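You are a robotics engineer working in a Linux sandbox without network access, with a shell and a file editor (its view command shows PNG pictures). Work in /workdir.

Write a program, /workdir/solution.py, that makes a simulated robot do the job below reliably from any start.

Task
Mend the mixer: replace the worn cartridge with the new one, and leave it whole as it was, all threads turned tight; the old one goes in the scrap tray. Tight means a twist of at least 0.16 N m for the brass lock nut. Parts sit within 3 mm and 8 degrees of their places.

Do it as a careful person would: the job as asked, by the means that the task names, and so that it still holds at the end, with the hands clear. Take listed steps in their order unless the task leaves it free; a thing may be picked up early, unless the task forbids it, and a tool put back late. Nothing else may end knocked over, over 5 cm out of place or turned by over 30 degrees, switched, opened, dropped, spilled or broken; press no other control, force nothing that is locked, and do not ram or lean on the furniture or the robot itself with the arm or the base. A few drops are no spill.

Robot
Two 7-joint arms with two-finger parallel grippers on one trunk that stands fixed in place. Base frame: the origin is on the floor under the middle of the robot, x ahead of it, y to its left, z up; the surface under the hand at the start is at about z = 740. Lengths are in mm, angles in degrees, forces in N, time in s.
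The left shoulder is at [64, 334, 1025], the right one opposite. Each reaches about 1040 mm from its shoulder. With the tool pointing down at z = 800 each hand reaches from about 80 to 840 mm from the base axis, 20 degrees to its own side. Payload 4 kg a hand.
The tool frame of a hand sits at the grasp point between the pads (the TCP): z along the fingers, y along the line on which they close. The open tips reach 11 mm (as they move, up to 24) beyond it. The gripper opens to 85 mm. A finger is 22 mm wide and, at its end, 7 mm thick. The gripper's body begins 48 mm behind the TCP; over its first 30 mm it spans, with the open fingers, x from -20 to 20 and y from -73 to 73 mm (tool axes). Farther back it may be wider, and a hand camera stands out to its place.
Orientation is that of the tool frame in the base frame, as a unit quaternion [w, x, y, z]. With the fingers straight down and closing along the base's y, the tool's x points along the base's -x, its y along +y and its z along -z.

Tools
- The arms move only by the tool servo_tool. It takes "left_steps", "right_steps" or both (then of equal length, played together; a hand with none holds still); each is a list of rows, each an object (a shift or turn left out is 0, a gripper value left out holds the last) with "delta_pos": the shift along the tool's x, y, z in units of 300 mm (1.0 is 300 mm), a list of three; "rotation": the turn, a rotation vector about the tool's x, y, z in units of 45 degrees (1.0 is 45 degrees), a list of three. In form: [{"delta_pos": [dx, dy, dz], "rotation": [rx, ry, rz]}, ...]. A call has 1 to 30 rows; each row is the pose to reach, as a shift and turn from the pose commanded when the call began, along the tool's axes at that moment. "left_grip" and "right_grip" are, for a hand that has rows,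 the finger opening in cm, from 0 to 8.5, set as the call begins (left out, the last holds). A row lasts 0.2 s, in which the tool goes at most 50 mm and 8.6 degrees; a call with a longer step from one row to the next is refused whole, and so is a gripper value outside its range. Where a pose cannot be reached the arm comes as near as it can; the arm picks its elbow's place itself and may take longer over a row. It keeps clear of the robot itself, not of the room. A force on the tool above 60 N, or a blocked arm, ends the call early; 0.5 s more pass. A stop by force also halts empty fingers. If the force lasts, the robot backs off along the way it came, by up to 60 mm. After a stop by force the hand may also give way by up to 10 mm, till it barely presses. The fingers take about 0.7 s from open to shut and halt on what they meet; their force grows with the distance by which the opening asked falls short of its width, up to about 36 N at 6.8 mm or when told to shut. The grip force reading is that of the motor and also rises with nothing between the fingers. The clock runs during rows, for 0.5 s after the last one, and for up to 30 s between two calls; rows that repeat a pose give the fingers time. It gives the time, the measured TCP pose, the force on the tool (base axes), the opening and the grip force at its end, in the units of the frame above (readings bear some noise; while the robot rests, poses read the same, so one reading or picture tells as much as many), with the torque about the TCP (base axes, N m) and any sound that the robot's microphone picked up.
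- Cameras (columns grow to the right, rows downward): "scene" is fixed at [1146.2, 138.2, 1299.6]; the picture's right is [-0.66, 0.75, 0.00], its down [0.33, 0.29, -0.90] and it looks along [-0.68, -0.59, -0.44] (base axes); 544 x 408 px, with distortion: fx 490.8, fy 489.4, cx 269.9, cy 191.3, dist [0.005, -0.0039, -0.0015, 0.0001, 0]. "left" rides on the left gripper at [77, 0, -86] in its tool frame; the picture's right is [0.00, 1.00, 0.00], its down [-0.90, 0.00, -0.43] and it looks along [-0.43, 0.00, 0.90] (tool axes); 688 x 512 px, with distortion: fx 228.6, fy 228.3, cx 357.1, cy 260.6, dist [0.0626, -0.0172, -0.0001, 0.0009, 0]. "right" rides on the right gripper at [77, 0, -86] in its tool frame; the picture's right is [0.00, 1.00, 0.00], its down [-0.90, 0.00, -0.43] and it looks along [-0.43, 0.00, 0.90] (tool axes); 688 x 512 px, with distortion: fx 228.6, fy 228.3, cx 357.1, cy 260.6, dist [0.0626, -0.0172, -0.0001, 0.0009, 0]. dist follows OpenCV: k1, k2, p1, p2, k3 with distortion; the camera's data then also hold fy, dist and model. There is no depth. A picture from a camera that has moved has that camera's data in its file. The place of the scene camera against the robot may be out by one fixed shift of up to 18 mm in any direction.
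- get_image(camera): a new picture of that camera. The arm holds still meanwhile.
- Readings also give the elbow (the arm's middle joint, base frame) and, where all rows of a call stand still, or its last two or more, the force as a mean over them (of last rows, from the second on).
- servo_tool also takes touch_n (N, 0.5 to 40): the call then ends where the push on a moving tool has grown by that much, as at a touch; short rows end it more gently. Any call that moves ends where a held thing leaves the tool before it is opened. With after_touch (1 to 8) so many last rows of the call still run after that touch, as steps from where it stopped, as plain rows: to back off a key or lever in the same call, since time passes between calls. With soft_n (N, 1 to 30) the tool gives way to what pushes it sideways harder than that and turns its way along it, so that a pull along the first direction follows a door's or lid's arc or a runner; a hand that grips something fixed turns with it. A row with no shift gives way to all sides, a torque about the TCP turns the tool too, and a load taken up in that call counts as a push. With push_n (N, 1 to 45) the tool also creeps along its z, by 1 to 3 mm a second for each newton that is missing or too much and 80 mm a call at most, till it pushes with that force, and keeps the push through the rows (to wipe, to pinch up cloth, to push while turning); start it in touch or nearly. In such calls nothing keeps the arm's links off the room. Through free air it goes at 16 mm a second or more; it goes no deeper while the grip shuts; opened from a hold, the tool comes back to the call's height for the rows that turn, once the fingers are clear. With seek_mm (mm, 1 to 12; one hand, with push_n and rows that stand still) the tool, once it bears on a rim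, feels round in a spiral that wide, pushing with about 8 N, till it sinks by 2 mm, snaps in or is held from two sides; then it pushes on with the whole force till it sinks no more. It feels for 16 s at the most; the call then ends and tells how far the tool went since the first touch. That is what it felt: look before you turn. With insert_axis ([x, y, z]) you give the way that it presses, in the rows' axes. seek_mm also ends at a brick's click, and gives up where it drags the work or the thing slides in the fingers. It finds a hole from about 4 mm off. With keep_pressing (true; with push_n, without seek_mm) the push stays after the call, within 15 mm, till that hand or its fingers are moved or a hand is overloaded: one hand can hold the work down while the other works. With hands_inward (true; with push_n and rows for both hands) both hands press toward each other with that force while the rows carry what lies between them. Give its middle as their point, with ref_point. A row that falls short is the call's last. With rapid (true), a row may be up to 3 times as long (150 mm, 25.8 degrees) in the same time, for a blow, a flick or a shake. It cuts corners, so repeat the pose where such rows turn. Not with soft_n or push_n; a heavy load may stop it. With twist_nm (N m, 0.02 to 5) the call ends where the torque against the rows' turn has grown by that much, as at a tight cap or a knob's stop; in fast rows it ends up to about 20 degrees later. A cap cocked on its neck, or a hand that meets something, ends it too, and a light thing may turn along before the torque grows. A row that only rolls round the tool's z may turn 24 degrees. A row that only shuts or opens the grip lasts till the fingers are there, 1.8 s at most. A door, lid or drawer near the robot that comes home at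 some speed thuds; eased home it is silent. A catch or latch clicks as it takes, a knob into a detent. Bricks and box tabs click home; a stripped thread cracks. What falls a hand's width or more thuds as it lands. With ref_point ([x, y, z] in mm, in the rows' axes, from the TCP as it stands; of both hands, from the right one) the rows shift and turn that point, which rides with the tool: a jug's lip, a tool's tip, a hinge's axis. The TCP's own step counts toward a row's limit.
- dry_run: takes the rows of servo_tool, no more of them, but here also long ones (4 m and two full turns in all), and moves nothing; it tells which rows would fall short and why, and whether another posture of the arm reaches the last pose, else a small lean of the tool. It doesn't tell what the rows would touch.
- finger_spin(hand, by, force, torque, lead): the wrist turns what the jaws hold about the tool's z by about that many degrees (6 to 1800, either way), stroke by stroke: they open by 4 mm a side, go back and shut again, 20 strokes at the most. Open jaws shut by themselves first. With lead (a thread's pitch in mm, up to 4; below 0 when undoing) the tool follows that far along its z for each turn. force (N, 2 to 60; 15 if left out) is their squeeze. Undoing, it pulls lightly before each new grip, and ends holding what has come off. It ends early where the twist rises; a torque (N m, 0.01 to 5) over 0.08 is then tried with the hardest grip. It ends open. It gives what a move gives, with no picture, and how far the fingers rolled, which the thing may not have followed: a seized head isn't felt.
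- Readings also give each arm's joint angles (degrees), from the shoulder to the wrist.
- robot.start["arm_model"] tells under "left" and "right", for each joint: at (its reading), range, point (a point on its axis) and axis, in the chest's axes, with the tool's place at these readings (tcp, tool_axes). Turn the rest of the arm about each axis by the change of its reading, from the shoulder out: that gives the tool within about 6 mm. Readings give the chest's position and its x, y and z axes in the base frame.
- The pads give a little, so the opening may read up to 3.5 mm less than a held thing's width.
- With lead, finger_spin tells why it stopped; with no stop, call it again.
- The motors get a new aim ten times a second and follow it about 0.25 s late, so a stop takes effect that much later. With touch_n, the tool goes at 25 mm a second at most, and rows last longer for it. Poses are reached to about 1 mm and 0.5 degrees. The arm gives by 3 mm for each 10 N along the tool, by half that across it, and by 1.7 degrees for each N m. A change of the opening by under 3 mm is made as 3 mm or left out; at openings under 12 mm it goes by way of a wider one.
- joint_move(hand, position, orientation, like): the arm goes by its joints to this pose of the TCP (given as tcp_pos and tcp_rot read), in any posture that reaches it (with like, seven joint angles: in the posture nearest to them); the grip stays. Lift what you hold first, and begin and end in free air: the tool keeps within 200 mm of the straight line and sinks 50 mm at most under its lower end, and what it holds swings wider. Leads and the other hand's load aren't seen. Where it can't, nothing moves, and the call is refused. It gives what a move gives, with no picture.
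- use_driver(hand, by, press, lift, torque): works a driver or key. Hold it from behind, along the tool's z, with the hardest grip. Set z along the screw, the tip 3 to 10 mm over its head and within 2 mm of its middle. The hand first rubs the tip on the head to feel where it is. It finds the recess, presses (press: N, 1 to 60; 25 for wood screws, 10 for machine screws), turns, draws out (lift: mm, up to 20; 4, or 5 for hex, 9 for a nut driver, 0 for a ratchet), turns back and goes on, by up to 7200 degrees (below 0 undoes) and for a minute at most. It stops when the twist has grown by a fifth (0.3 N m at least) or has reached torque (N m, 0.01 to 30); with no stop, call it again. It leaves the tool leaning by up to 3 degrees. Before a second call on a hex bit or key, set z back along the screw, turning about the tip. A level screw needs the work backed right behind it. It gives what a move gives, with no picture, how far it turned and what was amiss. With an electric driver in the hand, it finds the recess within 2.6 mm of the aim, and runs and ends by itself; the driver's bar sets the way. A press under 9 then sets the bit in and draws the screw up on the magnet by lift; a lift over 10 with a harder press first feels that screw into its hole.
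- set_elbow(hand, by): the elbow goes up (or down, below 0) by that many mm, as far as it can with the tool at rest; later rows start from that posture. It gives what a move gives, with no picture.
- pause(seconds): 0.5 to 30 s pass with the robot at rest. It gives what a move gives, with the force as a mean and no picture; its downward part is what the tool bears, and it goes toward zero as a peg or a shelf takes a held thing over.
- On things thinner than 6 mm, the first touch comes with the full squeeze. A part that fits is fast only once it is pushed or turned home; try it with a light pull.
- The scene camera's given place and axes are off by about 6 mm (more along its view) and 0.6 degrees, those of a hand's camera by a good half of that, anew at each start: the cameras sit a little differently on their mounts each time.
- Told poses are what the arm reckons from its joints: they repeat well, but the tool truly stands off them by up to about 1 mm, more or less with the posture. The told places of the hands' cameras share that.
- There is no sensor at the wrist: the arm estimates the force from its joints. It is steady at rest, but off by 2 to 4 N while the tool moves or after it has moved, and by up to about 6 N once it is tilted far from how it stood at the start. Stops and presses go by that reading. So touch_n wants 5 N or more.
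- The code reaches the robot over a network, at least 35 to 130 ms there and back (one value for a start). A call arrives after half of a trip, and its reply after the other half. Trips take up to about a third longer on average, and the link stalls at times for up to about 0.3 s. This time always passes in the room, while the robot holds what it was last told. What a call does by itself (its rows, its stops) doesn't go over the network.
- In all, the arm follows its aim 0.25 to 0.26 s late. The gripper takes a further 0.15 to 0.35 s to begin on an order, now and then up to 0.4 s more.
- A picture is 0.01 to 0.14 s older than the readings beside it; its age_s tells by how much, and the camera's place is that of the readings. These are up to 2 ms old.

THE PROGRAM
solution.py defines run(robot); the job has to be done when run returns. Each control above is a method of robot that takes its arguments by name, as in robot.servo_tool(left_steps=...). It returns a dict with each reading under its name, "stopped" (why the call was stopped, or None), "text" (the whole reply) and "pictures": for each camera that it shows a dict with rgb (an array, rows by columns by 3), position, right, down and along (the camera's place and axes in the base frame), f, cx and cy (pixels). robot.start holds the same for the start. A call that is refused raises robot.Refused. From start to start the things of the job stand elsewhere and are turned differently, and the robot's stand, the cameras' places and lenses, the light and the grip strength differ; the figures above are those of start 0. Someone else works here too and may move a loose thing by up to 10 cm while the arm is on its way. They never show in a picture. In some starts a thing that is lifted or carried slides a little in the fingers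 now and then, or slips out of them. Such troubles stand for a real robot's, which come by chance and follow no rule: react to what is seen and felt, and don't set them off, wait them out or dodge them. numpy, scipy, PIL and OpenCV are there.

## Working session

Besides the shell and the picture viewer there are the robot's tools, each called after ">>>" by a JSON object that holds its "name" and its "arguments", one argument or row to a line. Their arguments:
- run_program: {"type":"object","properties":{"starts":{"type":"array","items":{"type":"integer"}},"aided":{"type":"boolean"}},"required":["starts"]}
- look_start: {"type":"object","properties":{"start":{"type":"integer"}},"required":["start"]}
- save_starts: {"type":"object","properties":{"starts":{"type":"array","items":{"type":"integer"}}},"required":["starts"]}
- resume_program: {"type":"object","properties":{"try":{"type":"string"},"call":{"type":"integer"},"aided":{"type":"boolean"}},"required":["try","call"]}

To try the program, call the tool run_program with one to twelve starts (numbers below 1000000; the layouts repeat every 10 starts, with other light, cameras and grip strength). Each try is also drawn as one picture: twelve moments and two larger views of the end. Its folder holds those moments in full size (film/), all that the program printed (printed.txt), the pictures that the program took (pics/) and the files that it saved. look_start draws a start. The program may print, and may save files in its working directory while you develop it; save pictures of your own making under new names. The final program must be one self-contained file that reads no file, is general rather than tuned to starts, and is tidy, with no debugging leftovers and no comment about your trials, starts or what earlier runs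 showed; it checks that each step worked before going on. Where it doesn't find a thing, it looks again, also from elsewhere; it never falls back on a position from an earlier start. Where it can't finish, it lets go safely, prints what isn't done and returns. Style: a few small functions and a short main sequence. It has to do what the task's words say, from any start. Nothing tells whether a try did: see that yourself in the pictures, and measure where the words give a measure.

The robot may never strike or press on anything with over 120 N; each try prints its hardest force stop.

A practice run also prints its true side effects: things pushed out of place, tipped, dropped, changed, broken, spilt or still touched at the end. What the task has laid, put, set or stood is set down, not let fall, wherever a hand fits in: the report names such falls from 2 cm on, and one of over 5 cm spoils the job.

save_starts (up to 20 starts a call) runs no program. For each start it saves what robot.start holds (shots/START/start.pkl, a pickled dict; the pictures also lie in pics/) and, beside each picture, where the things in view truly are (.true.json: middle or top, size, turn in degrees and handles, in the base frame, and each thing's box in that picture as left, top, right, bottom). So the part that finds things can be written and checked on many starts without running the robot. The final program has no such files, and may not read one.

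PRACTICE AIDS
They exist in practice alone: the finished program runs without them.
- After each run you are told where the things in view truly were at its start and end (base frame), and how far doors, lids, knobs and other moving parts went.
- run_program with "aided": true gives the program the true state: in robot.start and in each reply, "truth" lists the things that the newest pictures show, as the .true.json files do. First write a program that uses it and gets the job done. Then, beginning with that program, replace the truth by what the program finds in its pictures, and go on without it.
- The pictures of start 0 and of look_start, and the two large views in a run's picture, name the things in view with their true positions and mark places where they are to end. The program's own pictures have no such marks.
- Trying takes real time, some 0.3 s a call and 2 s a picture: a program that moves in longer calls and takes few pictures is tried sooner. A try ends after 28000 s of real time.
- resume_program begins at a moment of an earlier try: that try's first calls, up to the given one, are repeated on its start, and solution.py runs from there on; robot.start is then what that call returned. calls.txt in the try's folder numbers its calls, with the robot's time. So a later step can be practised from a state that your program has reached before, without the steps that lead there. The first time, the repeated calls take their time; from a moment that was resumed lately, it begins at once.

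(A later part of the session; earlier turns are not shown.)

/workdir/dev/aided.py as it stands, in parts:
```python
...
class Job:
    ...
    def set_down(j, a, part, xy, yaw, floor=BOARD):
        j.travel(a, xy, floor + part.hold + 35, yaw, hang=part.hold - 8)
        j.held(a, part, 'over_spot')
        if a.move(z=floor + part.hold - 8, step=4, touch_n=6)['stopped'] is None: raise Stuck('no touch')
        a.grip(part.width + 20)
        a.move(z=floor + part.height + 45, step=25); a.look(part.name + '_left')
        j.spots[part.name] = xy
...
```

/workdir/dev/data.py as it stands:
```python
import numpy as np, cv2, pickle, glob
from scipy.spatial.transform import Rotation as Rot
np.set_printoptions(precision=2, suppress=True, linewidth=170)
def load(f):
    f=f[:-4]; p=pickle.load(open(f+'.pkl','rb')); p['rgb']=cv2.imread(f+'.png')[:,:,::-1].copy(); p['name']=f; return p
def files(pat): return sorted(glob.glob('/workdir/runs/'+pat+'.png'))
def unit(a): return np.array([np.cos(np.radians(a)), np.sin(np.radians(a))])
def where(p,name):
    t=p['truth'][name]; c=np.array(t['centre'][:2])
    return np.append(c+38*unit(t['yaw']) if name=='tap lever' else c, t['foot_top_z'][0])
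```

```bash
cd /workdir && cat > dev/vis0.py <<'E'
import numpy as np, cv2
from scipy.spatial.transform import Rotation as Rot
class View:
    def __init__(self, picture, error=np.zeros(6)):
        self.lens = np.array([[picture['f'], 0, picture['cx']], [0, picture.get('fy', picture['f']), picture['cy']], [0, 0, 1]])
        self.rgb = cv2.undistort(picture['rgb'].astype(np.float32), self.lens, np.array(picture.get('dist', [0.] * 5)))
        self.told_axes = np.array([picture['right'], picture['down'], picture['along']])
        self.told_place = np.array(picture['position'])
        self.correct(error)
    def correct(self, error):
        self.place = self.told_place + error[:3] @ self.told_axes
        self.axes = Rot.from_rotvec(error[3:], degrees=True).as_matrix() @ self.told_axes
    def pixels(self, points):
        seen = (points - self.place) @ (self.lens @ self.axes).T
        return seen[..., :2] / np.maximum(seen[..., 2:], 1e-3)
    def colours(self, points):
        at = self.pixels(points).astype(np.float32)
        return cv2.remap(self.rgb, at, None, cv2.INTER_LINEAR)
    def plan(self, centre, z, half, res):
        a=np.arange(-half,half+res/2,res); X,Y=np.meshgrid(a+centre[0],a+centre[1])
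        return self.colours(np.dstack([X,Y,np.full_like(X,z)]))
E
python3 - <<'E'
import sys; sys.path.insert(0,'/workdir/dev')
from data import *; from vis0 import *
rows=[]
for run in ('016_start5','016_start9','016_start12'):
    r=[]
    for pat,name,h in (('*lever_left','tap lever',25),('*shroud_left','chrome shroud',48),('*nut_left','brass lock nut',42),('*ring_left','thrust ring',9),('*new_cartridge_over','new cartridge',56),('v003_cal','tap lever',30)):
        p=load(files(run+'/'+pat)[0]); c=where(p,name); v=View(p)
        im=v.plan(c,c[2]+h,40,.25).clip(0,255).astype(np.uint8)[:,:,::-1].copy()
        for k in range(-40,41,10): cv2.line(im,(160+4*k,157),(160+4*k,163),(0,255,0),1); cv2.line(im,(157,160+4*k),(163,160+4*k),(0,255,0),1)
        r.append(im)
    rows.append(np.hstack(r))
for run in ('016_start5','016_start9'):
    r=[]
    for pat,name,h in (('*lever_picked','tap lever',25),('*shroud_over_tap','chrome shroud',48),('*nut_over_tap','brass lock nut',42),('*ring_over_tap','thrust ring',9),('*new_cartridge_over_tap','new cartridge',56),('*worn_cartridge_tray','worn cartridge',56)):
        p=load(files(run+'/'+pat)[0]); c=where(p,name); v=View(p)
        im=v.plan(c,c[2]+h,40,.25).clip(0,255).astype(np.uint8)[:,:,::-1].copy()
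        for k in range(-40,41,10): cv2.line(im,(160+4*k,157),(160+4*k,163),(0,255,0),1); cv2.line(im,(157,160+4*k),(163,160+4*k),(0,255,0),1)
        r.append(im)
    rows.append(np.hstack(r))
cv2.imwrite('pics/m.png',np.vstack(rows))
E
```

```text
(no output)
```

View /workdir/pics/m.png

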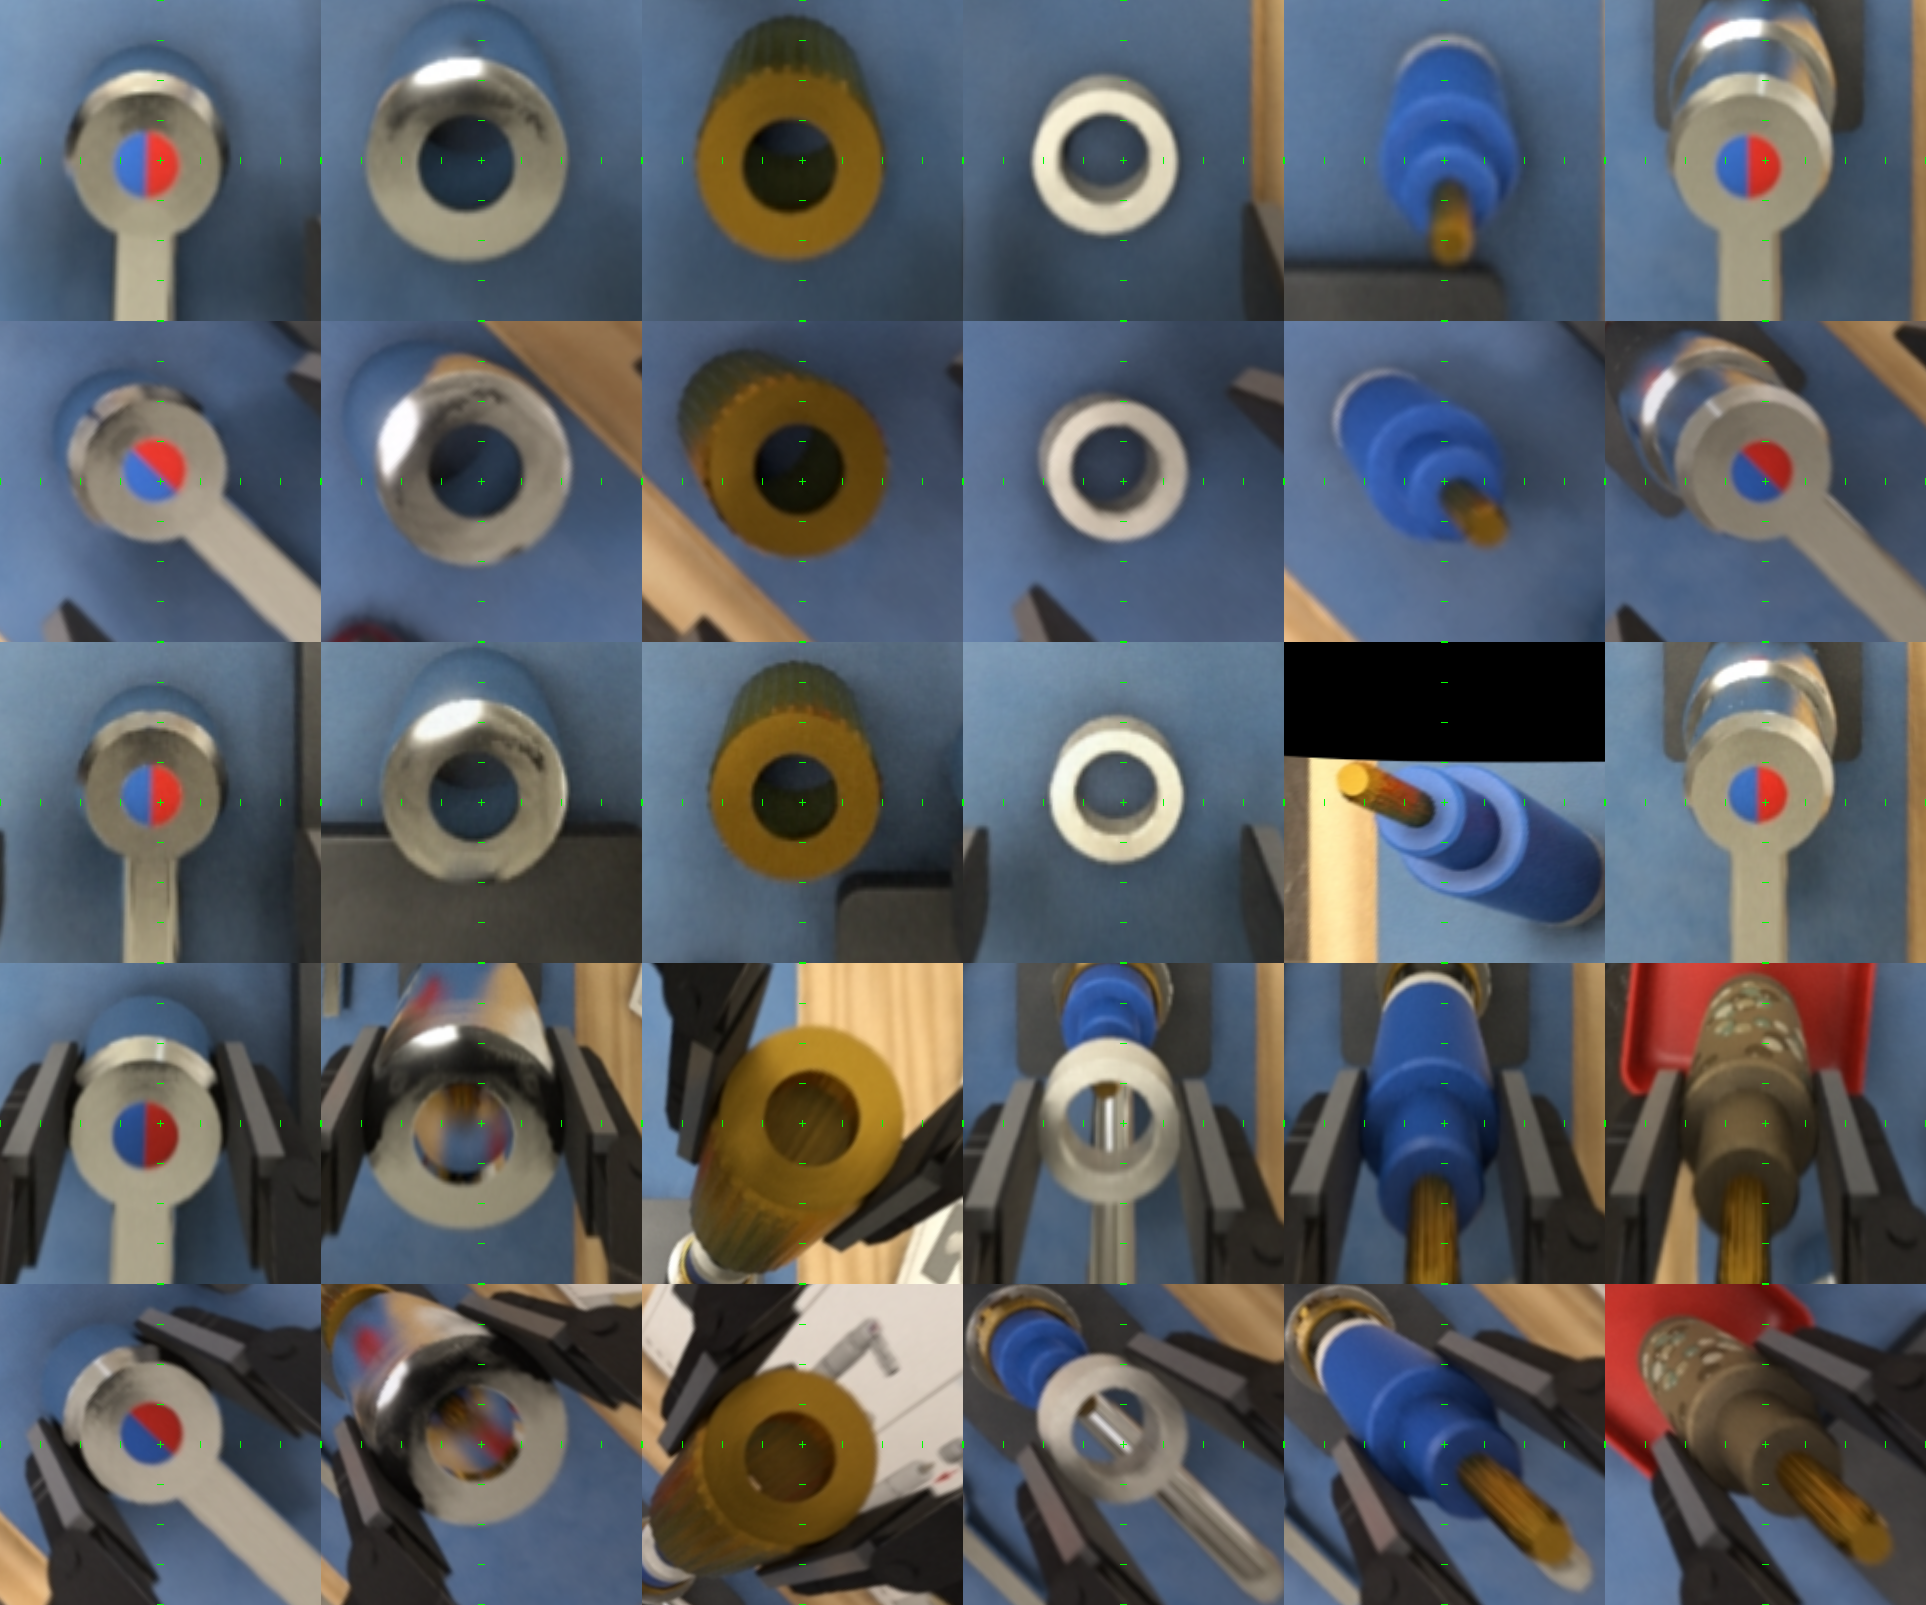

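```bash
cd /workdir && python3 - <<'E'
import sys,json; sys.path.insert(0,'/workdir/dev')
from data import *; from vis0 import *
def feat(c): c=np.median(c.reshape(-1,3),0)+4; return np.array([np.log(c[0]/c[1]),np.log(c[2]/c[1]),c.mean()/100])
out={}
for s in range(20):
    st=pickle.load(open(f'shots/{s}/start.pkl','rb'))
    T={}
    for h in ('scene','left','right'):
        j=json.load(open(f'shots/{s}/pics/000_{h}.true.json'))
        for t in (j if isinstance(j,list) else j['things']):
            if 'centre' in t and 'size' in t: T[t['name']]=t
    tap=np.array(T['chrome shroud']['centre'][:2]); d=T['mixer tap body']['yaw']+180
    for h in ('left','right','scene'):
        v=View(st['pictures'][h])
        P=lambda uv,z: np.array([[np.append(tap+a*unit(d)+b*unit(d+90),z) for a,b in uv]])
        board=feat(v.colours(P([(a,b) for a in range(-100,200,20) for b in (100,130,160)],751)))
        plate=feat(v.colours(P([(a,b) for a in range(-80,81,10) for b in (30,40,50)],758)))
        c=np.array(T['scrap tray']['centre']); tray=feat(v.colours(np.array([[c+[a,b,0] for a in (-20,0,20) for b in (-20,0,20)]])))
        c=np.array(T['new cartridge']['centre']); new=feat(v.colours(np.array([[c+[a,b,-15] for a in (-5,0,5) for b in (-5,0,5)]])))
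        print(s,h[0],'board',board,'plate',plate,'tray',tray,'new',new)
E
```

```text
Traceback (most recent call last):
  File "<stdin>", line 12, in <module>
KeyError: 'mixer tap body'
```

```bash
cd /workdir && head -c 1500 shots/0/pics/000_left.true.json; echo; python3 - <<'E'
import json
for s in range(20):
    n=set()
    for h in ('scene','left','right'):
        j=json.load(open(f'/workdir/shots/{s}/pics/000_{h}.true.json'))
        n|={t['name'] for t in (j if isinstance(j,list) else j['things'])}
    print(s,sorted(n))
E
```

```text
{"time_s": 0.0, "things": [{"name": "new cartridge", "centre": [477.0, -357.0, 796.0], "size": [35.0, 35.0, 91.0], "yaw": -7.0, "tilt": 0, "foot_top_z": [751.0, 842.0], "box": [185, 193, 225, 218]}, {"name": "tap lever", "centre": [699.0, -320.0, 913.0], "size": [119.0, 42.0, 25.0], "yaw": -135.0, "tilt": 3, "foot_top_z": [897.0, 928.0], "box": [185, 314, 229, 350]}, {"name": "chrome shroud", "centre": [672.0, -347.0, 877.0], "size": [53.0, 53.0, 48.0], "yaw": -135.0, "tilt": 0, "foot_top_z": [853.0, 901.0], "box": [192, 297, 233, 333]}, {"name": "scrap tray", "top": [465.0, -513.0, 755.0], "size": [102.0, 102.0], "yaw": 30.0}, {"name": "scrap tray", "centre": [465.0, -513.0, 763.0], "size": [110.0, 110.0, 25.0], "yaw": -150.0, "tilt": 0, "foot_top_z": [751.0, 776.0], "box": [83, 157, 173, 233]}]}
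0 ['chrome shroud', 'new cartridge', 'scrap tray', 'tap lever']
1 ['blue work board', 'chrome shroud', 'mixer tap body', 'new cartridge', 'scrap tray', 'tap lever']
2 ['blue work board', 'chrome shroud', 'mixer tap body', 'new cartridge', 'scrap tray', 'tap lever']
3 ['blue work board', 'chrome shroud', 'mixer tap body', 'new cartridge', 'scrap tray', 'tap lever']
4 ['blue work board', 'chrome shroud', 'mixer tap body', 'new cartridge', 'scrap tray', 'tap lever']
5 ['blue work board', 'chrome shroud', 'mixer tap body', 'new cartridge', 'scrap tray', 'tap lever']
6 ['chrome shroud', 'mixer tap body', 'new cartridge', 'scrap tray', 'tap lever']
7 ['blue work board', 'chrome shroud', 'mixer tap body', 'new cartridge', 'scrap tray', 'tap lever']
8 ['chrome shroud', 'new cartridge', 'scrap tray', 'tap lever']
9 ['blue work board', 'chrome shroud', 'new cartridge', 'red tea towel', 'scrap tray', 'tap lever']
10 ['chrome shroud', 'new cartridge', 'scrap tray', 'tap lever']
11 ['blue work board', 'chrome shroud', 'mixer tap body', 'new cartridge', 'scrap tray', 'tap lever']
12 ['blue work board', 'chrome shroud', 'mixer tap body', 'new cartridge', 'scrap tray', 'tap lever']
13 ['blue work board', 'chrome shroud', 'mixer tap body', 'new cartridge', 'scrap tray', 'tap lever']
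14 ['blue work board', 'chrome shroud', 'mixer tap body', 'new cartridge', 'scrap tray', 'tap lever']
15 ['blue work board', 'chrome shroud', 'mixer tap body', 'new cartridge', 'scrap tray', 'tap lever']
16 ['chrome shroud', 'new cartridge', 'scrap tray', 'tap lever']
17 ['blue work board', 'chrome shroud', 'mixer tap body', 'new cartridge', 'scrap tray', 'tap lever']
18 ['blue work board', 'chrome shroud', 'mixer tap body', 'new cartridge', 'scrap tray', 'tap lever']
19 ['chrome shroud', 'new cartridge', 'scrap tray', 'tap lever']
```

```bash
cd /workdir && cat >> dev/data.py <<'E'
import json
def start(s):
    st=pickle.load(open(f'/workdir/shots/{s}/start.pkl','rb')); T={}
    for h in ('scene','left','right'):
        for t in json.load(open(f'/workdir/shots/{s}/pics/000_{h}.true.json'))['things']:
            if 'centre' in t and 'size' in t: T[t['name']]=t
    return st,T
E
python3 - <<'E'
import sys,json; sys.path.insert(0,'/workdir/dev')
from data import *; from vis0 import *
def feat(c): c=np.median(c.reshape(-1,3),0)+4; return np.array([np.log(c[0]/c[1]),np.log(c[2]/c[1]),c.mean()/100])
out=[]
for s in range(20):
    st,T=start(s)
    tap=np.array(T['chrome shroud']['centre'][:2]); d=T['tap lever']['yaw']+180
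    for h in ('left','right','scene'):
        v=View(st['pictures'][h])
        P=lambda uv,z: np.array([[np.append(tap+a*unit(d)+b*unit(d+90),z) for a,b in uv]])
        board=feat(v.colours(P([(a,b) for a in range(-100,200,20) for b in (100,130,160)],751)))
        plate=feat(v.colours(P([(a,b) for a in range(-80,81,10) for b in (30,40,50)],758)))
        c=np.array(T['scrap tray']['centre']); tray=feat(v.colours(np.array([[c+[a,b,0] for a in (-20,0,20) for b in (-20,0,20)]])))
        c=np.array(T['new cartridge']['centre']); new=feat(v.colours(np.array([[c+[a,b,-15] for a in (-5,0,5) for b in (-5,0,5)]])))
        if h!='scene': print(s,h[0],'board',board,'plate',plate,'tray',tray,'new',new)
        out.append(np.r_[board,plate,tray,new])
print(np.percentile(out,[5,50,95],axis=0))
E
```

```text
0 l board [-0.19  0.22  1.36] plate [ 0.05 -0.05  0.83] tray [ 1.15 -0.2   1.25] new [-0.48  0.59  0.97]
0 r board [-0.22  0.27  1.21] plate [ 0.   -0.01  0.69] tray [ 1.1  -0.13  1.11] new [-0.54  0.59  1.11]
1 l board [-0.23  0.21  1.42] plate [-0.   -0.02  0.97] tray [ 1.04 -0.15  1.36] new [-0.43  0.51  0.96]
1 r board [-0.3   0.26  1.3 ] plate [-0.05  0.02  0.77] tray [ 1.01 -0.14  1.22] new [-0.58  0.56  1.22]
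2 l board [-0.22  0.24  1.63] plate [-0.    0.    1.23] tray [ 0.7  -0.07  1.61] new [-0.54  0.65  0.9 ]
2 r board [-0.27  0.28  1.43] plate [-0.03  0.04  0.82] tray [ 0.9  -0.07  1.4 ] new [-0.21  0.3   1.55]
3 l board [-0.24  0.21  1.4 ] plate [-0.01 -0.04  0.96] tray [ 0.8  -0.09  1.49] new [-0.67  0.64  0.67]
3 r board [-0.24  0.25  1.24] plate [-0.01  0.01  0.74] tray [ 0.95 -0.1   1.35] new [-0.71  0.67  0.91]
4 l board [-0.2   0.16  1.6 ] plate [ 0.01 -0.07  1.25] tray [ 0.54 -0.09  1.76] new [-0.45  0.52  1.02]
4 r board [-0.22  0.17  1.48] plate [ 0.03 -0.06  0.91] tray [ 0.87 -0.16  1.5 ] new [-0.3   0.43  1.46]
5 l board [-0.24  0.21  1.38] plate [ 0.01 -0.05  0.97] tray [ 0.54 -0.09  1.71] new [-0.58  0.61  0.64]
5 r board [-0.24  0.22  1.48] plate [ 0.   -0.04  0.93] tray [ 0.91 -0.13  1.45] new [-0.64  0.61  1.06]
6 l board [-0.27  0.25  1.71] plate [-0.03  0.01  1.06] tray [ 0.82 -0.1   1.58] new [-0.64  0.62  0.77]
6 r board [-0.26  0.26  1.31] plate [-0.02  0.03  0.77] tray [ 0.72 -0.02  1.58] new [-0.39  0.55  1.25]
7 l board [-0.22  0.25  1.44] plate [0.02 0.02 0.99] tray [ 1.03 -0.11  1.44] new [-0.67  0.64  0.64]
7 r board [-0.26  0.29  1.29] plate [-0.02  0.05  0.78] tray [ 0.93 -0.06  1.32] new [-0.6   0.65  1.06]
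8 l board [-0.23  0.22  1.31] plate [ 0.01 -0.03  0.86] tray [ 0.86 -0.11  1.35] new [ 0.06 -0.12  0.39]
8 r board [-0.17  0.21  1.33] plate [ 0.06 -0.04  0.83] tray [ 0.88 -0.13  1.46] new [-0.54  0.58  1.04]
9 l board [-0.21  0.22  1.6 ] plate [ 0.04 -0.03  1.06] tray [ 0.94 -0.13  1.49] new [-0.47  0.52  1.17]
9 r board [-0.22  0.25  1.37] plate [0.03 0.   0.83] tray [ 1.15 -0.14  1.27] new [-0.56  0.61  1.06]
10 l board [-0.19  0.19  1.62] plate [ 0.04 -0.06  1.04] tray [ 0.98 -0.16  1.46] new [-0.47  0.52  1.21]
10 r board [-0.2   0.19  1.37] plate [ 0.04 -0.07  0.84] tray [ 1.19 -0.23  1.22] new [-0.5   0.51  1.22]
11 l board [-0.22  0.23  1.9 ] plate [-0.01 -0.    1.43] tray [ 0.75 -0.11  1.63] new [-0.57  0.63  0.83]
11 r board [-0.23  0.21  1.65] plate [ 0.01 -0.03  1.01] tray [ 0.93 -0.16  1.49] new [-0.45  0.51  1.5 ]
12 l board [-0.19  0.14  1.49] plate [ 0.04 -0.11  1.06] tray [ 0.62 -0.15  1.63] new [-0.33  0.46  1.01]
12 r board [-0.18  0.14  1.26] plate [ 0.06 -0.13  0.77] tray [ 0.81 -0.18  1.41] new [-0.23  0.38  1.12]
13 l board [-0.22  0.2   1.54] plate [ 0.01 -0.02  1.05] tray [ 0.85 -0.11  1.56] new [-0.54  0.6   0.66]
13 r board [-0.25  0.21  1.14] plate [-0.   -0.04  0.68] tray [ 0.97 -0.13  1.22] new [-0.6   0.62  0.92]
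14 l board [-0.2   0.21  1.37] plate [ 0.04 -0.04  1.02] tray [ 0.84 -0.1   1.38] new [-0.48  0.61  0.57]
14 r board [-0.2   0.2   1.33] plate [ 0.05 -0.06  0.81] tray [ 0.88 -0.15  1.47] new [-0.02  0.31  1.27]
15 l board [-0.18  0.19  1.59] plate [ 0.05 -0.05  1.09] tray [ 0.45 -0.08  1.93] new [0.08 0.01 0.61]
15 r board [-0.19  0.17  1.37] plate [ 0.03 -0.07  0.87] tray [ 0.91 -0.19  1.42] new [-0.52  0.55  1.1 ]
16 l board [-0.24  0.2   1.27] plate [ 0.02 -0.03  0.83] tray [0.   0.   0.04] new [-0.4   0.55  0.62]
16 r board [-0.3   0.27  1.17] plate [-0.08 -0.    0.69] tray [ 0.86 -0.1   1.37] new [-0.68  0.65  0.96]Traceback (most recent call last):
  File "<stdin>", line 13, in <module>
KeyError: 'scrap tray'
```

```bash
cd /workdir && cat > dev/vis1.py <<'E'
import numpy as np, cv2
from collections import namedtuple
from scipy.optimize import least_squares
from scipy.spatial.transform import Rotation as Rot

def ramp(value, low, high): return np.clip((value - low) / (high - low), 0, 1)

def circle(radius, height, count=40):
    a = np.linspace(0, 2 * np.pi, count, endpoint=False)
    return np.c_[radius * np.cos(a), radius * np.sin(a), np.full(count, height), np.cos(a), np.sin(a), np.zeros(count)]

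def line(start, end, height, count=20):
    along = np.subtract(end, start) / np.linalg.norm(np.subtract(end, start))
    return np.c_[np.linspace(start, end, count), np.tile([height, -along[1], along[0], 0], (count, 1))]

def box(x, y, height, corner=0, count=20):
    return np.vstack([line((-x + corner, s * y), (x - corner, s * y), height, count) for s in (1, -1)] +
                     [line((s * x, -y + corner), (s * x, y - corner), height, count) for s in (1, -1)])

def placed(points, poses):
    turn = Rot.from_euler('ZY', poses[:, 3:5], degrees=True).as_matrix()
    return points @ turn.transpose(0, 2, 1) + poses[:, None, :3]

class View:
    def __init__(self, picture, error=np.zeros(6)):
        self.lens = np.array([[picture['f'], 0, picture['cx']], [0, picture.get('fy', picture['f']), picture['cy']], [0, 0, 1]])
        rgb = cv2.undistort(picture['rgb'].astype(np.float32), self.lens, np.array(picture.get('dist', [0.] * 5)))
        self.rgb = rgb
        self.logs = np.log(cv2.GaussianBlur(rgb, (0, 0), 0.7) + 15)
        self.told_axes = np.array([picture['right'], picture['down'], picture['along']])
        self.told_place = np.array(picture['position'])
        self.correct(error)
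    def correct(self, error):
        self.place = self.told_place + error[:3] @ self.told_axes
        self.axes = Rot.from_rotvec(error[3:], degrees=True).as_matrix() @ self.told_axes
        return self
    def pixels(self, points):
        seen = (points - self.place) @ (self.lens @ self.axes).T
        return seen[..., :2] / np.maximum(seen[..., 2:], 1e-3)
    def sample(self, image, points):
        return cv2.remap(image, self.pixels(points).astype(np.float32), None, cv2.INTER_LINEAR, borderMode=cv2.BORDER_REPLICATE)
    def contrast(self, edges, poses, gap):
        a, b = (self.sample(self.logs, placed(edges[:, :3] + side * edges[:, 3:], poses)) for side in (gap, -gap))
        return np.sqrt(np.linalg.norm(a - b, axis=2)).mean(1)
    def fit(self, edges, pose, spread):
        random, cover = np.random.default_rng(0), np.diag(np.square(spread))
        for gap in np.geomspace(2, 0.6, 9):
            poses = random.multivariate_normal(pose, cover, 600)
            best = poses[np.argsort(self.contrast(edges, poses, gap))[-40:]]
            pose, cover = best.mean(0), 2 * np.cov(best.T)
        return pose
    def plan(self, centre, z, half, res):
        a=np.arange(-half,half+res/2,res); X,Y=np.meshgrid(a+centre[0],a+centre[1])
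        return self.sample(self.rgb,np.dstack([X,Y,np.full_like(X,z)]))
E
cat > dev/t1.py <<'E'
import sys,time; sys.path.insert(0,'/workdir/dev')
from data import *; from vis1 import *
DOT=np.vstack([circle(7.5,0),line((-6,0),(6,0),0,12)])
TOUCH={'016_start5':949.6,'016_start9':950.6,'016_start12':950.0,'016_start7':951.3,'014_start0':951.,'014_start8':951.}
def dot(v,guess):
    a=np.arange(-12,12.1,.5); g=np.array([[x,y,0] for x in a for y in a])+guess
    L=v.logs; red=ramp(L[...,0]-L[...,1],.2,.5); viv=ramp(L[...,2]-L[...,0],.2,.5)
    pts=np.vstack([circle(r,0,12) for r in (2,4,6)])[:,:3]
    s=v.sample(red,g[:,None]+pts).mean(1)*v.sample(viv,g[:,None]+pts).mean(1)*(1-v.sample(np.maximum(red,viv),g[:,None]+circle(11,0)[:,:3]).mean(1))
    return g[s.argmax()],s.max()
CAL={}
for run in TOUCH:
    ps=[load(f) for f in files(run+'/v*_cal')]; vs=[View(p) for p in ps]
    tap=np.array(ps[0]['truth']['chrome shroud']['centre'][:2]); yaw=ps[0]['truth']['tap lever']['yaw']+180; z=TOUCH[run]-24
    px=[];ys=[]
    for v in vs:
        g,s=dot(v,np.r_[tap,z]); f=v.fit(DOT,np.r_[g,yaw,0],[1,1,0,3,0]); px.append(v.pixels(f[:3])); ys.append(f[3]-yaw)
    def res(x): return np.r_[np.ravel([v.correct(x[:6]).pixels(np.r_[x[6:],z])-q for v,q in zip(vs,px)])/.5, x[:6]/[3,3,5,.35,.35,.35]]
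    r=least_squares(res,np.r_[np.zeros(6),tap]); CAL[run]=(r.x[:6],r.x[6:],z)
    print(run,r.x[:6],'tap err',r.x[6:]-tap,'res px',r.fun[:-6]*.5,'yaw',np.array(ys))
pickle.dump(CAL,open('/workdir/dev/cal.pkl','wb'))
E
time python3 dev/t1.py
```

```text
016_start5 [-2.   -1.6   3.36  0.01  0.11 -0.35] tap err [-1.49  0.31] res px [-0.06 -0.12 -0.34  0.45  0.47  0.12  0.02 -1.    0.01  0.51 -0.08  0.39 -0.07 -0.32] yaw [ 3.29 -0.11 -1.42  0.48  3.69  0.6   0.15]
016_start9 [ 0.88  2.17 -0.28  0.21  0.01  0.12] tap err [1.05 0.82] res px [ 0.23  0.35  0.2  -0.01  0.12 -0.1  -0.   -0.08 -0.31  0.19  0.07 -0.29 -0.27  0.09] yaw [-0.67  0.97 -2.03 -1.87  0.13 -0.34  0.59]
016_start12 [-1.11 -1.2  -9.23  0.25  0.14 -0.23] tap err [-0.54 -0.25] res px [-0.14  0.77  0.   -0.05  0.01  0.04 -0.12 -0.42  0.02 -0.01  0.43  0.22 -0.24 -0.38] yaw [-1.16  0.39 -1.29  0.73  2.13 -0.65  0.48]
016_start7 [ 1.62 -0.76  7.2  -0.16  0.06  0.1 ] tap err [0.94 1.19] res px [-0.3  -0.28  0.09  0.01  0.08  0.01 -0.2   0.47 -0.06 -0.24 -0.04 -0.48  0.35  0.37] yaw [ 2.12 -0.71 -3.99  0.41  0.93 -0.14 -0.02]
014_start0 [-0.37  2.36  1.01  0.17  0.11  0.09] tap err [ 1.22 -0.13] res px [ 0.06  0.18  0.28 -0.21 -0.05  0.22  0.19 -0.22 -0.31  0.33  0.04 -0.34 -0.24  0.15] yaw [-1.57  0.23 -1.75  0.89  1.32 -0.86  0.79]
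014_start8 [-1.11  0.54  6.51 -0.    0.13  0.08] tap err [0.12 1.02] res px [ 0.06 -0.06  0.09 -0.05 -0.11 -0.05  0.24  0.3  -0.26  0.01 -0.19 -0.21  0.13  0.05] yaw [ 0.08  0.6  -2.41  1.05  1.02 -0.73  0.22]
real	0m12.592s
user	0m10.823s
sys	0m0.934s
```

```bash
cd /workdir && cat > dev/t2.py <<'E'
import sys,time; sys.path.insert(0,'/workdir/dev')
from data import *; from vis1 import *
CAL=pickle.load(open('/workdir/dev/cal.pkl','rb'))
PARTS={'tap lever':[(7.5,25),(17,25),(21,21)],'chrome shroud':[(12,48),(25,44)],'brass lock nut':[(11.5,42),(23,42),(24,0)],'thrust ring':[(11.2,9),(17.5,9),(17.5,0),(11.2,0)],
 'new cartridge':[(5,91),(11.5,69),(17.5,56),(17.5,0),(17.5,3)],'worn cartridge':[(5,91),(11.5,69),(17.5,56),(17.5,0)]}
tiles=[]
for name,cs in PARTS.items():
    acc=np.zeros((101,121)); n=0
    for run in CAL:
        err,tap,z=CAL[run]; main=load(files(run+'/v001*')[0])['hand']
        for tag in ('left','over','between','picked','over_spot','gripped','seated','tray'):
            for f in files(run+'/v*_'+name.replace(' ','_')+'_'+tag):
                p=load(f)
                if p['hand']!=main or (run=='016_start12' and int(f.split('/v')[-1][:3])>32): continue
                v=View(p,err); c=where(p,name)
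                if name=='tap lever': c[2]=p['truth'][name]['foot_top_z'][1]-25.5
                c[2]+=z-927
                pose=v.fit(np.vstack([circle(*q) for q in cs]),np.r_[c,0,0],[1.5,1.5,0,0,0])
                print(run,f.split('/')[-1],pose[:2]-c[:2]-(tap-load(files(run+'/v002*')[0])['truth']['chrome shroud']['centre'][:2]))
                rs=np.arange(0,30.1,.25)
                for i,h in enumerate(range(-4,97)):
                    E=np.array([circle(r,h,60) for r in rs]); P=E[...,:3]+pose[:3]
                    d=np.linalg.norm(v.sample(v.logs,P+.4*E[...,3:])-v.sample(v.logs,P-.4*E[...,3:]),axis=2)
                    acc[i]+=np.sqrt(d).mean(1)
                n+=1
    acc/=n
    from scipy.ndimage import maximum_filter
    pk=np.argwhere((acc==maximum_filter(acc,(7,9)))); pk=sorted(pk,key=lambda q:-acc[q[0],q[1]])[:8]
    print('==',name,n,[(q[1]/4,q[0]-4,round(acc[q[0],q[1]],2)) for q in [list(map(int,q)) for q in pk]])
    tiles.append(cv2.resize(cv2.applyColorMap((255*(acc-acc.min())/(np.ptp(acc))).astype(np.uint8)[::-1],cv2.COLORMAP_JET),(242,808),interpolation=cv2.INTER_NEAREST))
cv2.imwrite('pics/m.png',np.hstack(tiles))
E
time python3 dev/t2.py > /tmp/o.txt; grep == /tmp/o.txt | sed 's/np.float64//g'; grep -v == /tmp/o.txt | awk '{print}' | grep start5
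```

```text
== tap lever 26 [(7.5, 25, (0.7)), (0.0, 32, (0.6)), (18.0, 25, (0.59)), (21.0, 21, (0.55)), (4.5, 67, (0.36)), (24.5, 7, (0.36)), (25.0, 29, (0.36)), (21.5, 1, (0.35))]
== chrome shroud 26 [(12.0, 47, (0.69)), (25.0, 46, (0.54)), (16.5, 40, (0.43)), (20.0, 53, (0.42)), (22.0, 49, (0.42)), (0.0, 65, (0.42)), (0.0, 8, (0.4)), (7.25, 24, (0.38))]
== brass lock nut 16 [(11.5, 42, (0.78)), (22.5, 42, (0.57)), (0.0, 60, (0.47)), (0.0, 28, (0.37)), (23.5, -1, (0.37)), (5.5, 48, (0.36)), (0.0, 53, (0.36)), (22.25, 69, (0.35))]
== thrust ring 20 [(11.0, 8, (0.65)), (17.5, 10, (0.56)), (17.5, 0, (0.48)), (20.0, 6, (0.48)), (14.25, 14, (0.46)), (5.25, 27, (0.35)), (21.25, 26, (0.34)), (4.75, 18, (0.34))]
== new cartridge 8 [(4.5, 90, (0.56)), (4.5, 74, (0.49)), (0.0, 95, (0.46)), (10.75, 72, (0.45)), (0.25, 69, (0.41)), (17.25, 56, (0.41)), (0.0, 62, (0.36)), (15.75, 7, (0.35))]
== worn cartridge 6 [(4.5, 90, (0.63)), (4.75, 85, (0.57)), (4.5, 74, (0.5)), (10.75, 72, (0.49)), (0.0, 94, (0.49)), (20.25, 47, (0.46)), (17.5, 41, (0.46)), (0.0, 69, (0.43))]
016_start5 v014_tap_lever_left.png [ 0.55 -0.54]
016_start5 v067_tap_lever_over.png [ 0.48 -0.54]
016_start5 v068_tap_lever_between.png [0.48 0.74]
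016_start5 v069_tap_lever_picked.png [ 0.57 -0.24]
016_start5 v013_tap_lever_over_spot.png [-0.03 -0.62]
016_start5 v011_tap_lever_gripped.png [-0.11 -0.15]
016_start5 v071_tap_lever_seated.png [ 0.09 -0.96]
016_start5 v019_chrome_shroud_left.png [ 0.24 -0.5 ]
016_start5 v060_chrome_shroud_over.png [ 0.   -0.57]
016_start5 v061_chrome_shroud_between.png [ 0.02 -0.36]
016_start5 v062_chrome_shroud_picked.png [0.06 0.3 ]
016_start5 v018_chrome_shroud_over_spot.png [-0.25  0.43]
016_start5 v016_chrome_shroud_gripped.png [-0.03 -0.33]
016_start5 v064_chrome_shroud_seated.png [-0.03  0.21]
016_start5 v024_brass_lock_nut_left.png [ 0.79 -0.32]
016_start5 v053_brass_lock_nut_over.png [ 0.28 -0.47]
016_start5 v054_brass_lock_nut_between.png [ 0.54 -0.28]
016_start5 v055_brass_lock_nut_picked.png [-0.41  0.89]
016_start5 v023_brass_lock_nut_over_spot.png [-0.29 -0.04]
016_start5 v057_brass_lock_nut_seated.png [ 0.54 -0.57]
016_start5 v029_thrust_ring_left.png [-0.75 -1.5 ]
016_start5 v047_thrust_ring_over.png [-0.15 -1.14]
016_start5 v048_thrust_ring_between.png [-0.37 -1.09]
016_start5 v049_thrust_ring_picked.png [-0.29 -1.31]
016_start5 v028_thrust_ring_over_spot.png [ 0.22 -0.35]
016_start5 v026_thrust_ring_gripped.png [ 0.09 -1.93]
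016_start5 v051_thrust_ring_seated.png [-0.19 -1.11]
016_start5 v041_new_cartridge_over.png [-0.65 -1.37]
016_start5 v042_new_cartridge_between.png [-0.72 -1.13]
016_start5 v043_new_cartridge_picked.png [-0.26  1.08]
016_start5 v045_new_cartridge_seated.png [ 0.61 -1.87]
016_start5 v031_worn_cartridge_gripped.png [-0.92 -1.32]
016_start5 v034_worn_cartridge_tray.png [-0.51 -0.87]
real	3m25.571s
user	3m25.232s
sys	0m1.376s
```

```bash
cd /workdir && cat > dev/t3.py <<'E'
import sys,time; sys.path.insert(0,'/workdir/dev')
from data import *; from vis1 import *
CAL=pickle.load(open('/workdir/dev/cal.pkl','rb'))
tiles=[]
for run in CAL:
    err,tap,z=CAL[run]
    fs=files(run+'/v*_cal')[1:4]+files(run+'/v*_mounted')[:3]+files(run+'/v*_over_tap')+files(run+'/v*_on')
    if run=='016_start12': fs=fs[:6]
    for f in fs:
        p=load(f); v=View(p,err); yaw=p['truth']['tap lever']['yaw']+180 if f==fs[0] else yaw
        E=box(95,65,0,15)
        a=v.fit(E,np.r_[tap,z-927+758,yaw,0],[2,2,3,1,0]); b=v.fit(E,np.r_[tap,z-927+758,yaw,0],[2,2,0,1,0])
        print(run,f.split('/')[-1][:30].ljust(30),a[:4]-np.r_[tap,z-927,yaw],b[:4]-np.r_[tap,z-927,yaw])
    v=View(load(fs[0]),err); tiles.append(v.plan(tap,758+z-927,130,.5)[:,:,::-1])
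cv2.imwrite('pics/m.png',np.vstack([np.hstack(tiles[:3]),np.hstack(tiles[3:])]))
E
time python3 dev/t3.py
```

```text
016_start5 v003_cal.png                   [ -0.09   0.82 763.91  -0.29] [  0.12   0.59 758.     0.09]
016_start5 v004_cal.png                   [ -1.12   1.27 760.46  -0.18] [ -1.13   0.86 758.    -0.21]
016_start5 v005_cal.png                   [ -0.02  -1.29 760.03  -0.01] [ -0.24  -1.33 758.    -0.01]
016_start5 v010_tap_lever_mounted.png     [  0.29   1.01 763.17  -0.22] [  0.55   0.75 758.    -0.04]
016_start5 v015_chrome_shroud_mounted.png [  0.71   0.96 761.22   0.05] [  0.74   0.88 758.     0.01]
016_start5 v020_brass_lock_nut_mounted.pn [  0.65   1.06 761.71   0.1 ] [  0.73   0.93 758.     0.06]
016_start5 v044_new_cartridge_over_tap.pn [  0.67   1.1  763.25  -0.24] [  0.85   1.05 758.     0.1 ]
016_start5 v050_thrust_ring_over_tap.png  [  0.56   1.11 765.36  -0.23] [  0.82   0.78 758.     0.1 ]
016_start5 v056_brass_lock_nut_over_tap.p [  1.16  -1.49 759.11  -0.47] [  1.24  -1.45 758.    -0.55]
016_start5 v063_chrome_shroud_over_tap.pn [  0.96   0.78 761.81   0.1 ] [  1.09   0.34 758.    -0.08]
016_start5 v070_tap_lever_over_tap.png    [  0.95   0.72 761.59  -0.01] [  1.07   0.79 758.    -0.04]
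016_start5 v046_new_cartridge_on.png      [  0.71   0.7  761.17   0.13] [  0.84   0.83 758.     0.11]
016_start5 v052_thrust_ring_on.png        [  0.89   0.78 762.21  -0.25] [  1.19   0.56 758.    -0.16]
016_start5 v059_brass_lock_nut_on.png     [  0.83   0.03 760.58   0.01] [  1.05  -0.1  758.    -0.09]
016_start5 v066_chrome_shroud_on.png      [  0.82   0.74 761.07   0.21] [  0.98   0.38 758.     0.03]
016_start5 v072_tap_lever_on.png          [  1.01   0.79 762.23   0.02] [  1.23   0.56 758.     0.01]
016_start9 v003_cal.png                   [  1.23   0.1  762.11  -0.11] [  1.27  -0.2  758.    -0.02]
016_start9 v004_cal.png                   [ -0.19   1.09 761.07   0.22] [ -0.58   0.83 758.     0.2 ]
016_start9 v005_cal.png                   [  2.21   1.3  761.63  -0.05] [ -0.15  -0.9  758.     0.2 ]
016_start9 v010_tap_lever_mounted.png     [  1.28  -0.13 759.89   0.  ] [  1.18  -0.1  758.     0.14]
016_start9 v015_chrome_shroud_mounted.png [  1.31   0.28 759.84   0.07] [  1.3    0.14 758.     0.01]
016_start9 v020_brass_lock_nut_mounted.pn [  1.37   0.19 761.48  -0.02] [  1.46  -0.03 758.    -0.04]
016_start9 v039_new_cartridge_over_tap.pn [  1.16   0.33 761.95  -0.21] [  0.99  -0.03 758.    -0.04]
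016_start9 v045_thrust_ring_over_tap.png  [  0.95   0.39 761.64  -0.  ] [  1.17   0.24 758.    -0.01]
016_start9 v051_brass_lock_nut_over_tap.p [ -0.07  -0.09 762.31   0.62] [  0.63  -0.55 758.     0.33]
016_start9 v058_chrome_shroud_over_tap.pn [  0.96  -0.07 760.77   0.04] [  1.1   -0.17 758.    -0.05]
016_start9 v065_tap_lever_over_tap.png    [  1.21   0.15 762.4   -0.13] [  0.99  -0.48 758.    -0.06]
016_start9 v041_new_cartridge_on.png      [  1.04   0.08 760.58   0.09] [  1.21   0.1  758.     0.1 ]
016_start9 v047_thrust_ring_on.png        [  1.11   0.13 760.36  -0.1 ] [  1.29   0.27 758.     0.11]
016_start9 v054_brass_lock_nut_on.png     [  0.96   0.11 761.8   -0.15] [  0.99  -0.08 758.    -0.06]
016_start9 v061_chrome_shroud_on.png      [  1.12  -0.22 760.05   0.11] [  1.15  -0.3  758.     0.02]
016_start9 v067_tap_lever_on.png          [  1.23   0.05 760.45  -0.05] [  1.4    0.02 758.    -0.02]
016_start12 v003_cal.png                   [ -0.06   1.12 762.21  -0.34] [  0.14   0.93 758.     0.05]
016_start12 v004_cal.png                   [ -1.76   0.24 759.6   -0.33] [ -1.88  -0.02 758.    -0.34]
016_start12 v005_cal.png                   [ -0.52  -1.81 760.21  -0.01] [ -0.98   2.24 758.    -0.51]
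016_start12 v010_tap_lever_mounted.png     [  0.25   1.03 761.76  -0.09] [  0.39   1.04 758.     0.01]
016_start12 v015_chrome_shroud_mounted.png [  0.25   0.93 761.32  -0.07] [  0.39   0.84 758.    -0.05]
016_start12 v020_brass_lock_nut_mounted.pn [  0.33   0.55 761.11  -0.06] [  0.58   0.41 758.    -0.2 ]
016_start7 v003_cal.png                   [  0.15   0.49 760.48   0.25] [  0.24   0.34 758.     0.18]
016_start7 v004_cal.png                   [  3.03   0.11 760.71   0.11] [ -0.    -0.3  758.     0.03]
016_start7 v005_cal.png                   [  0.71   0.16 759.74   0.2 ] [  0.69   0.   758.     0.15]
016_start7 v010_tap_lever_mounted.png     [ -0.22   0.66 762.89   0.05] [  0.34   0.34 758.     0.07]
016_start7 v015_chrome_shroud_mounted.png [  0.11   0.46 761.01   0.35] [  0.36   0.15 758.     0.13]
016_start7 v020_brass_lock_nut_mounted.pn [  0.24   0.51 761.45   0.09] [  0.45   0.23 758.     0.2 ]
014_start0 v003_cal.png                   [  0.93   0.94 761.25   0.01] [  1.04   0.76 758.     0.  ]
014_start0 v004_cal.png                   [ -0.92   0.76 760.32  -0.01] [ -0.98   0.62 758.    -0.38]
014_start0 v005_cal.png                   [ -0.2   -1.32 759.07   0.24] [ -0.33  -1.35 758.     0.15]
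014_start0 v010_tap_lever_mounted.png     [  0.96   0.66 760.09  -0.15] [  0.95   0.6  758.    -0.02]
014_start0 v015_chrome_shroud_mounted.png [  0.57   0.52 760.43  -0.08] [  0.64   0.37 758.    -0.02]
014_start0 v020_brass_lock_nut_mounted.pn [  1.02   0.41 761.64  -0.26] [  1.07   0.43 758.     0.02]
014_start8 v003_cal.png                   [  0.4    0.39 763.82  -0.04] [  0.91  -0.09 758.     0.27]
014_start8 v004_cal.png                   [ -0.32   0.72 760.01  -0.3 ] [ -0.5    0.2  758.     0.06]
014_start8 v005_cal.png                   [ -0.16   3.01 760.48   0.06] [ -0.21  -0.04 758.     0.39]
014_start8 v010_tap_lever_mounted.png     [  0.32   0.4  762.08   0.19] [  0.45   0.16 758.     0.38]
014_start8 v015_chrome_shroud_mounted.png [  0.7    0.3  760.91   0.33] [  1.01  -0.02 758.     0.07]
014_start8 v020_brass_lock_nut_mounted.pn [  0.71   0.07 761.22   0.3 ] [  0.89  -0.25 758.     0.1 ][ WARN:0@24.797] global loadsave.cpp:1063 imwrite_ Unsupported depth image for selected encoder is fallbacked to CV_8U.

real	0m25.338s
user	0m25.299s
sys	0m0.664s
```

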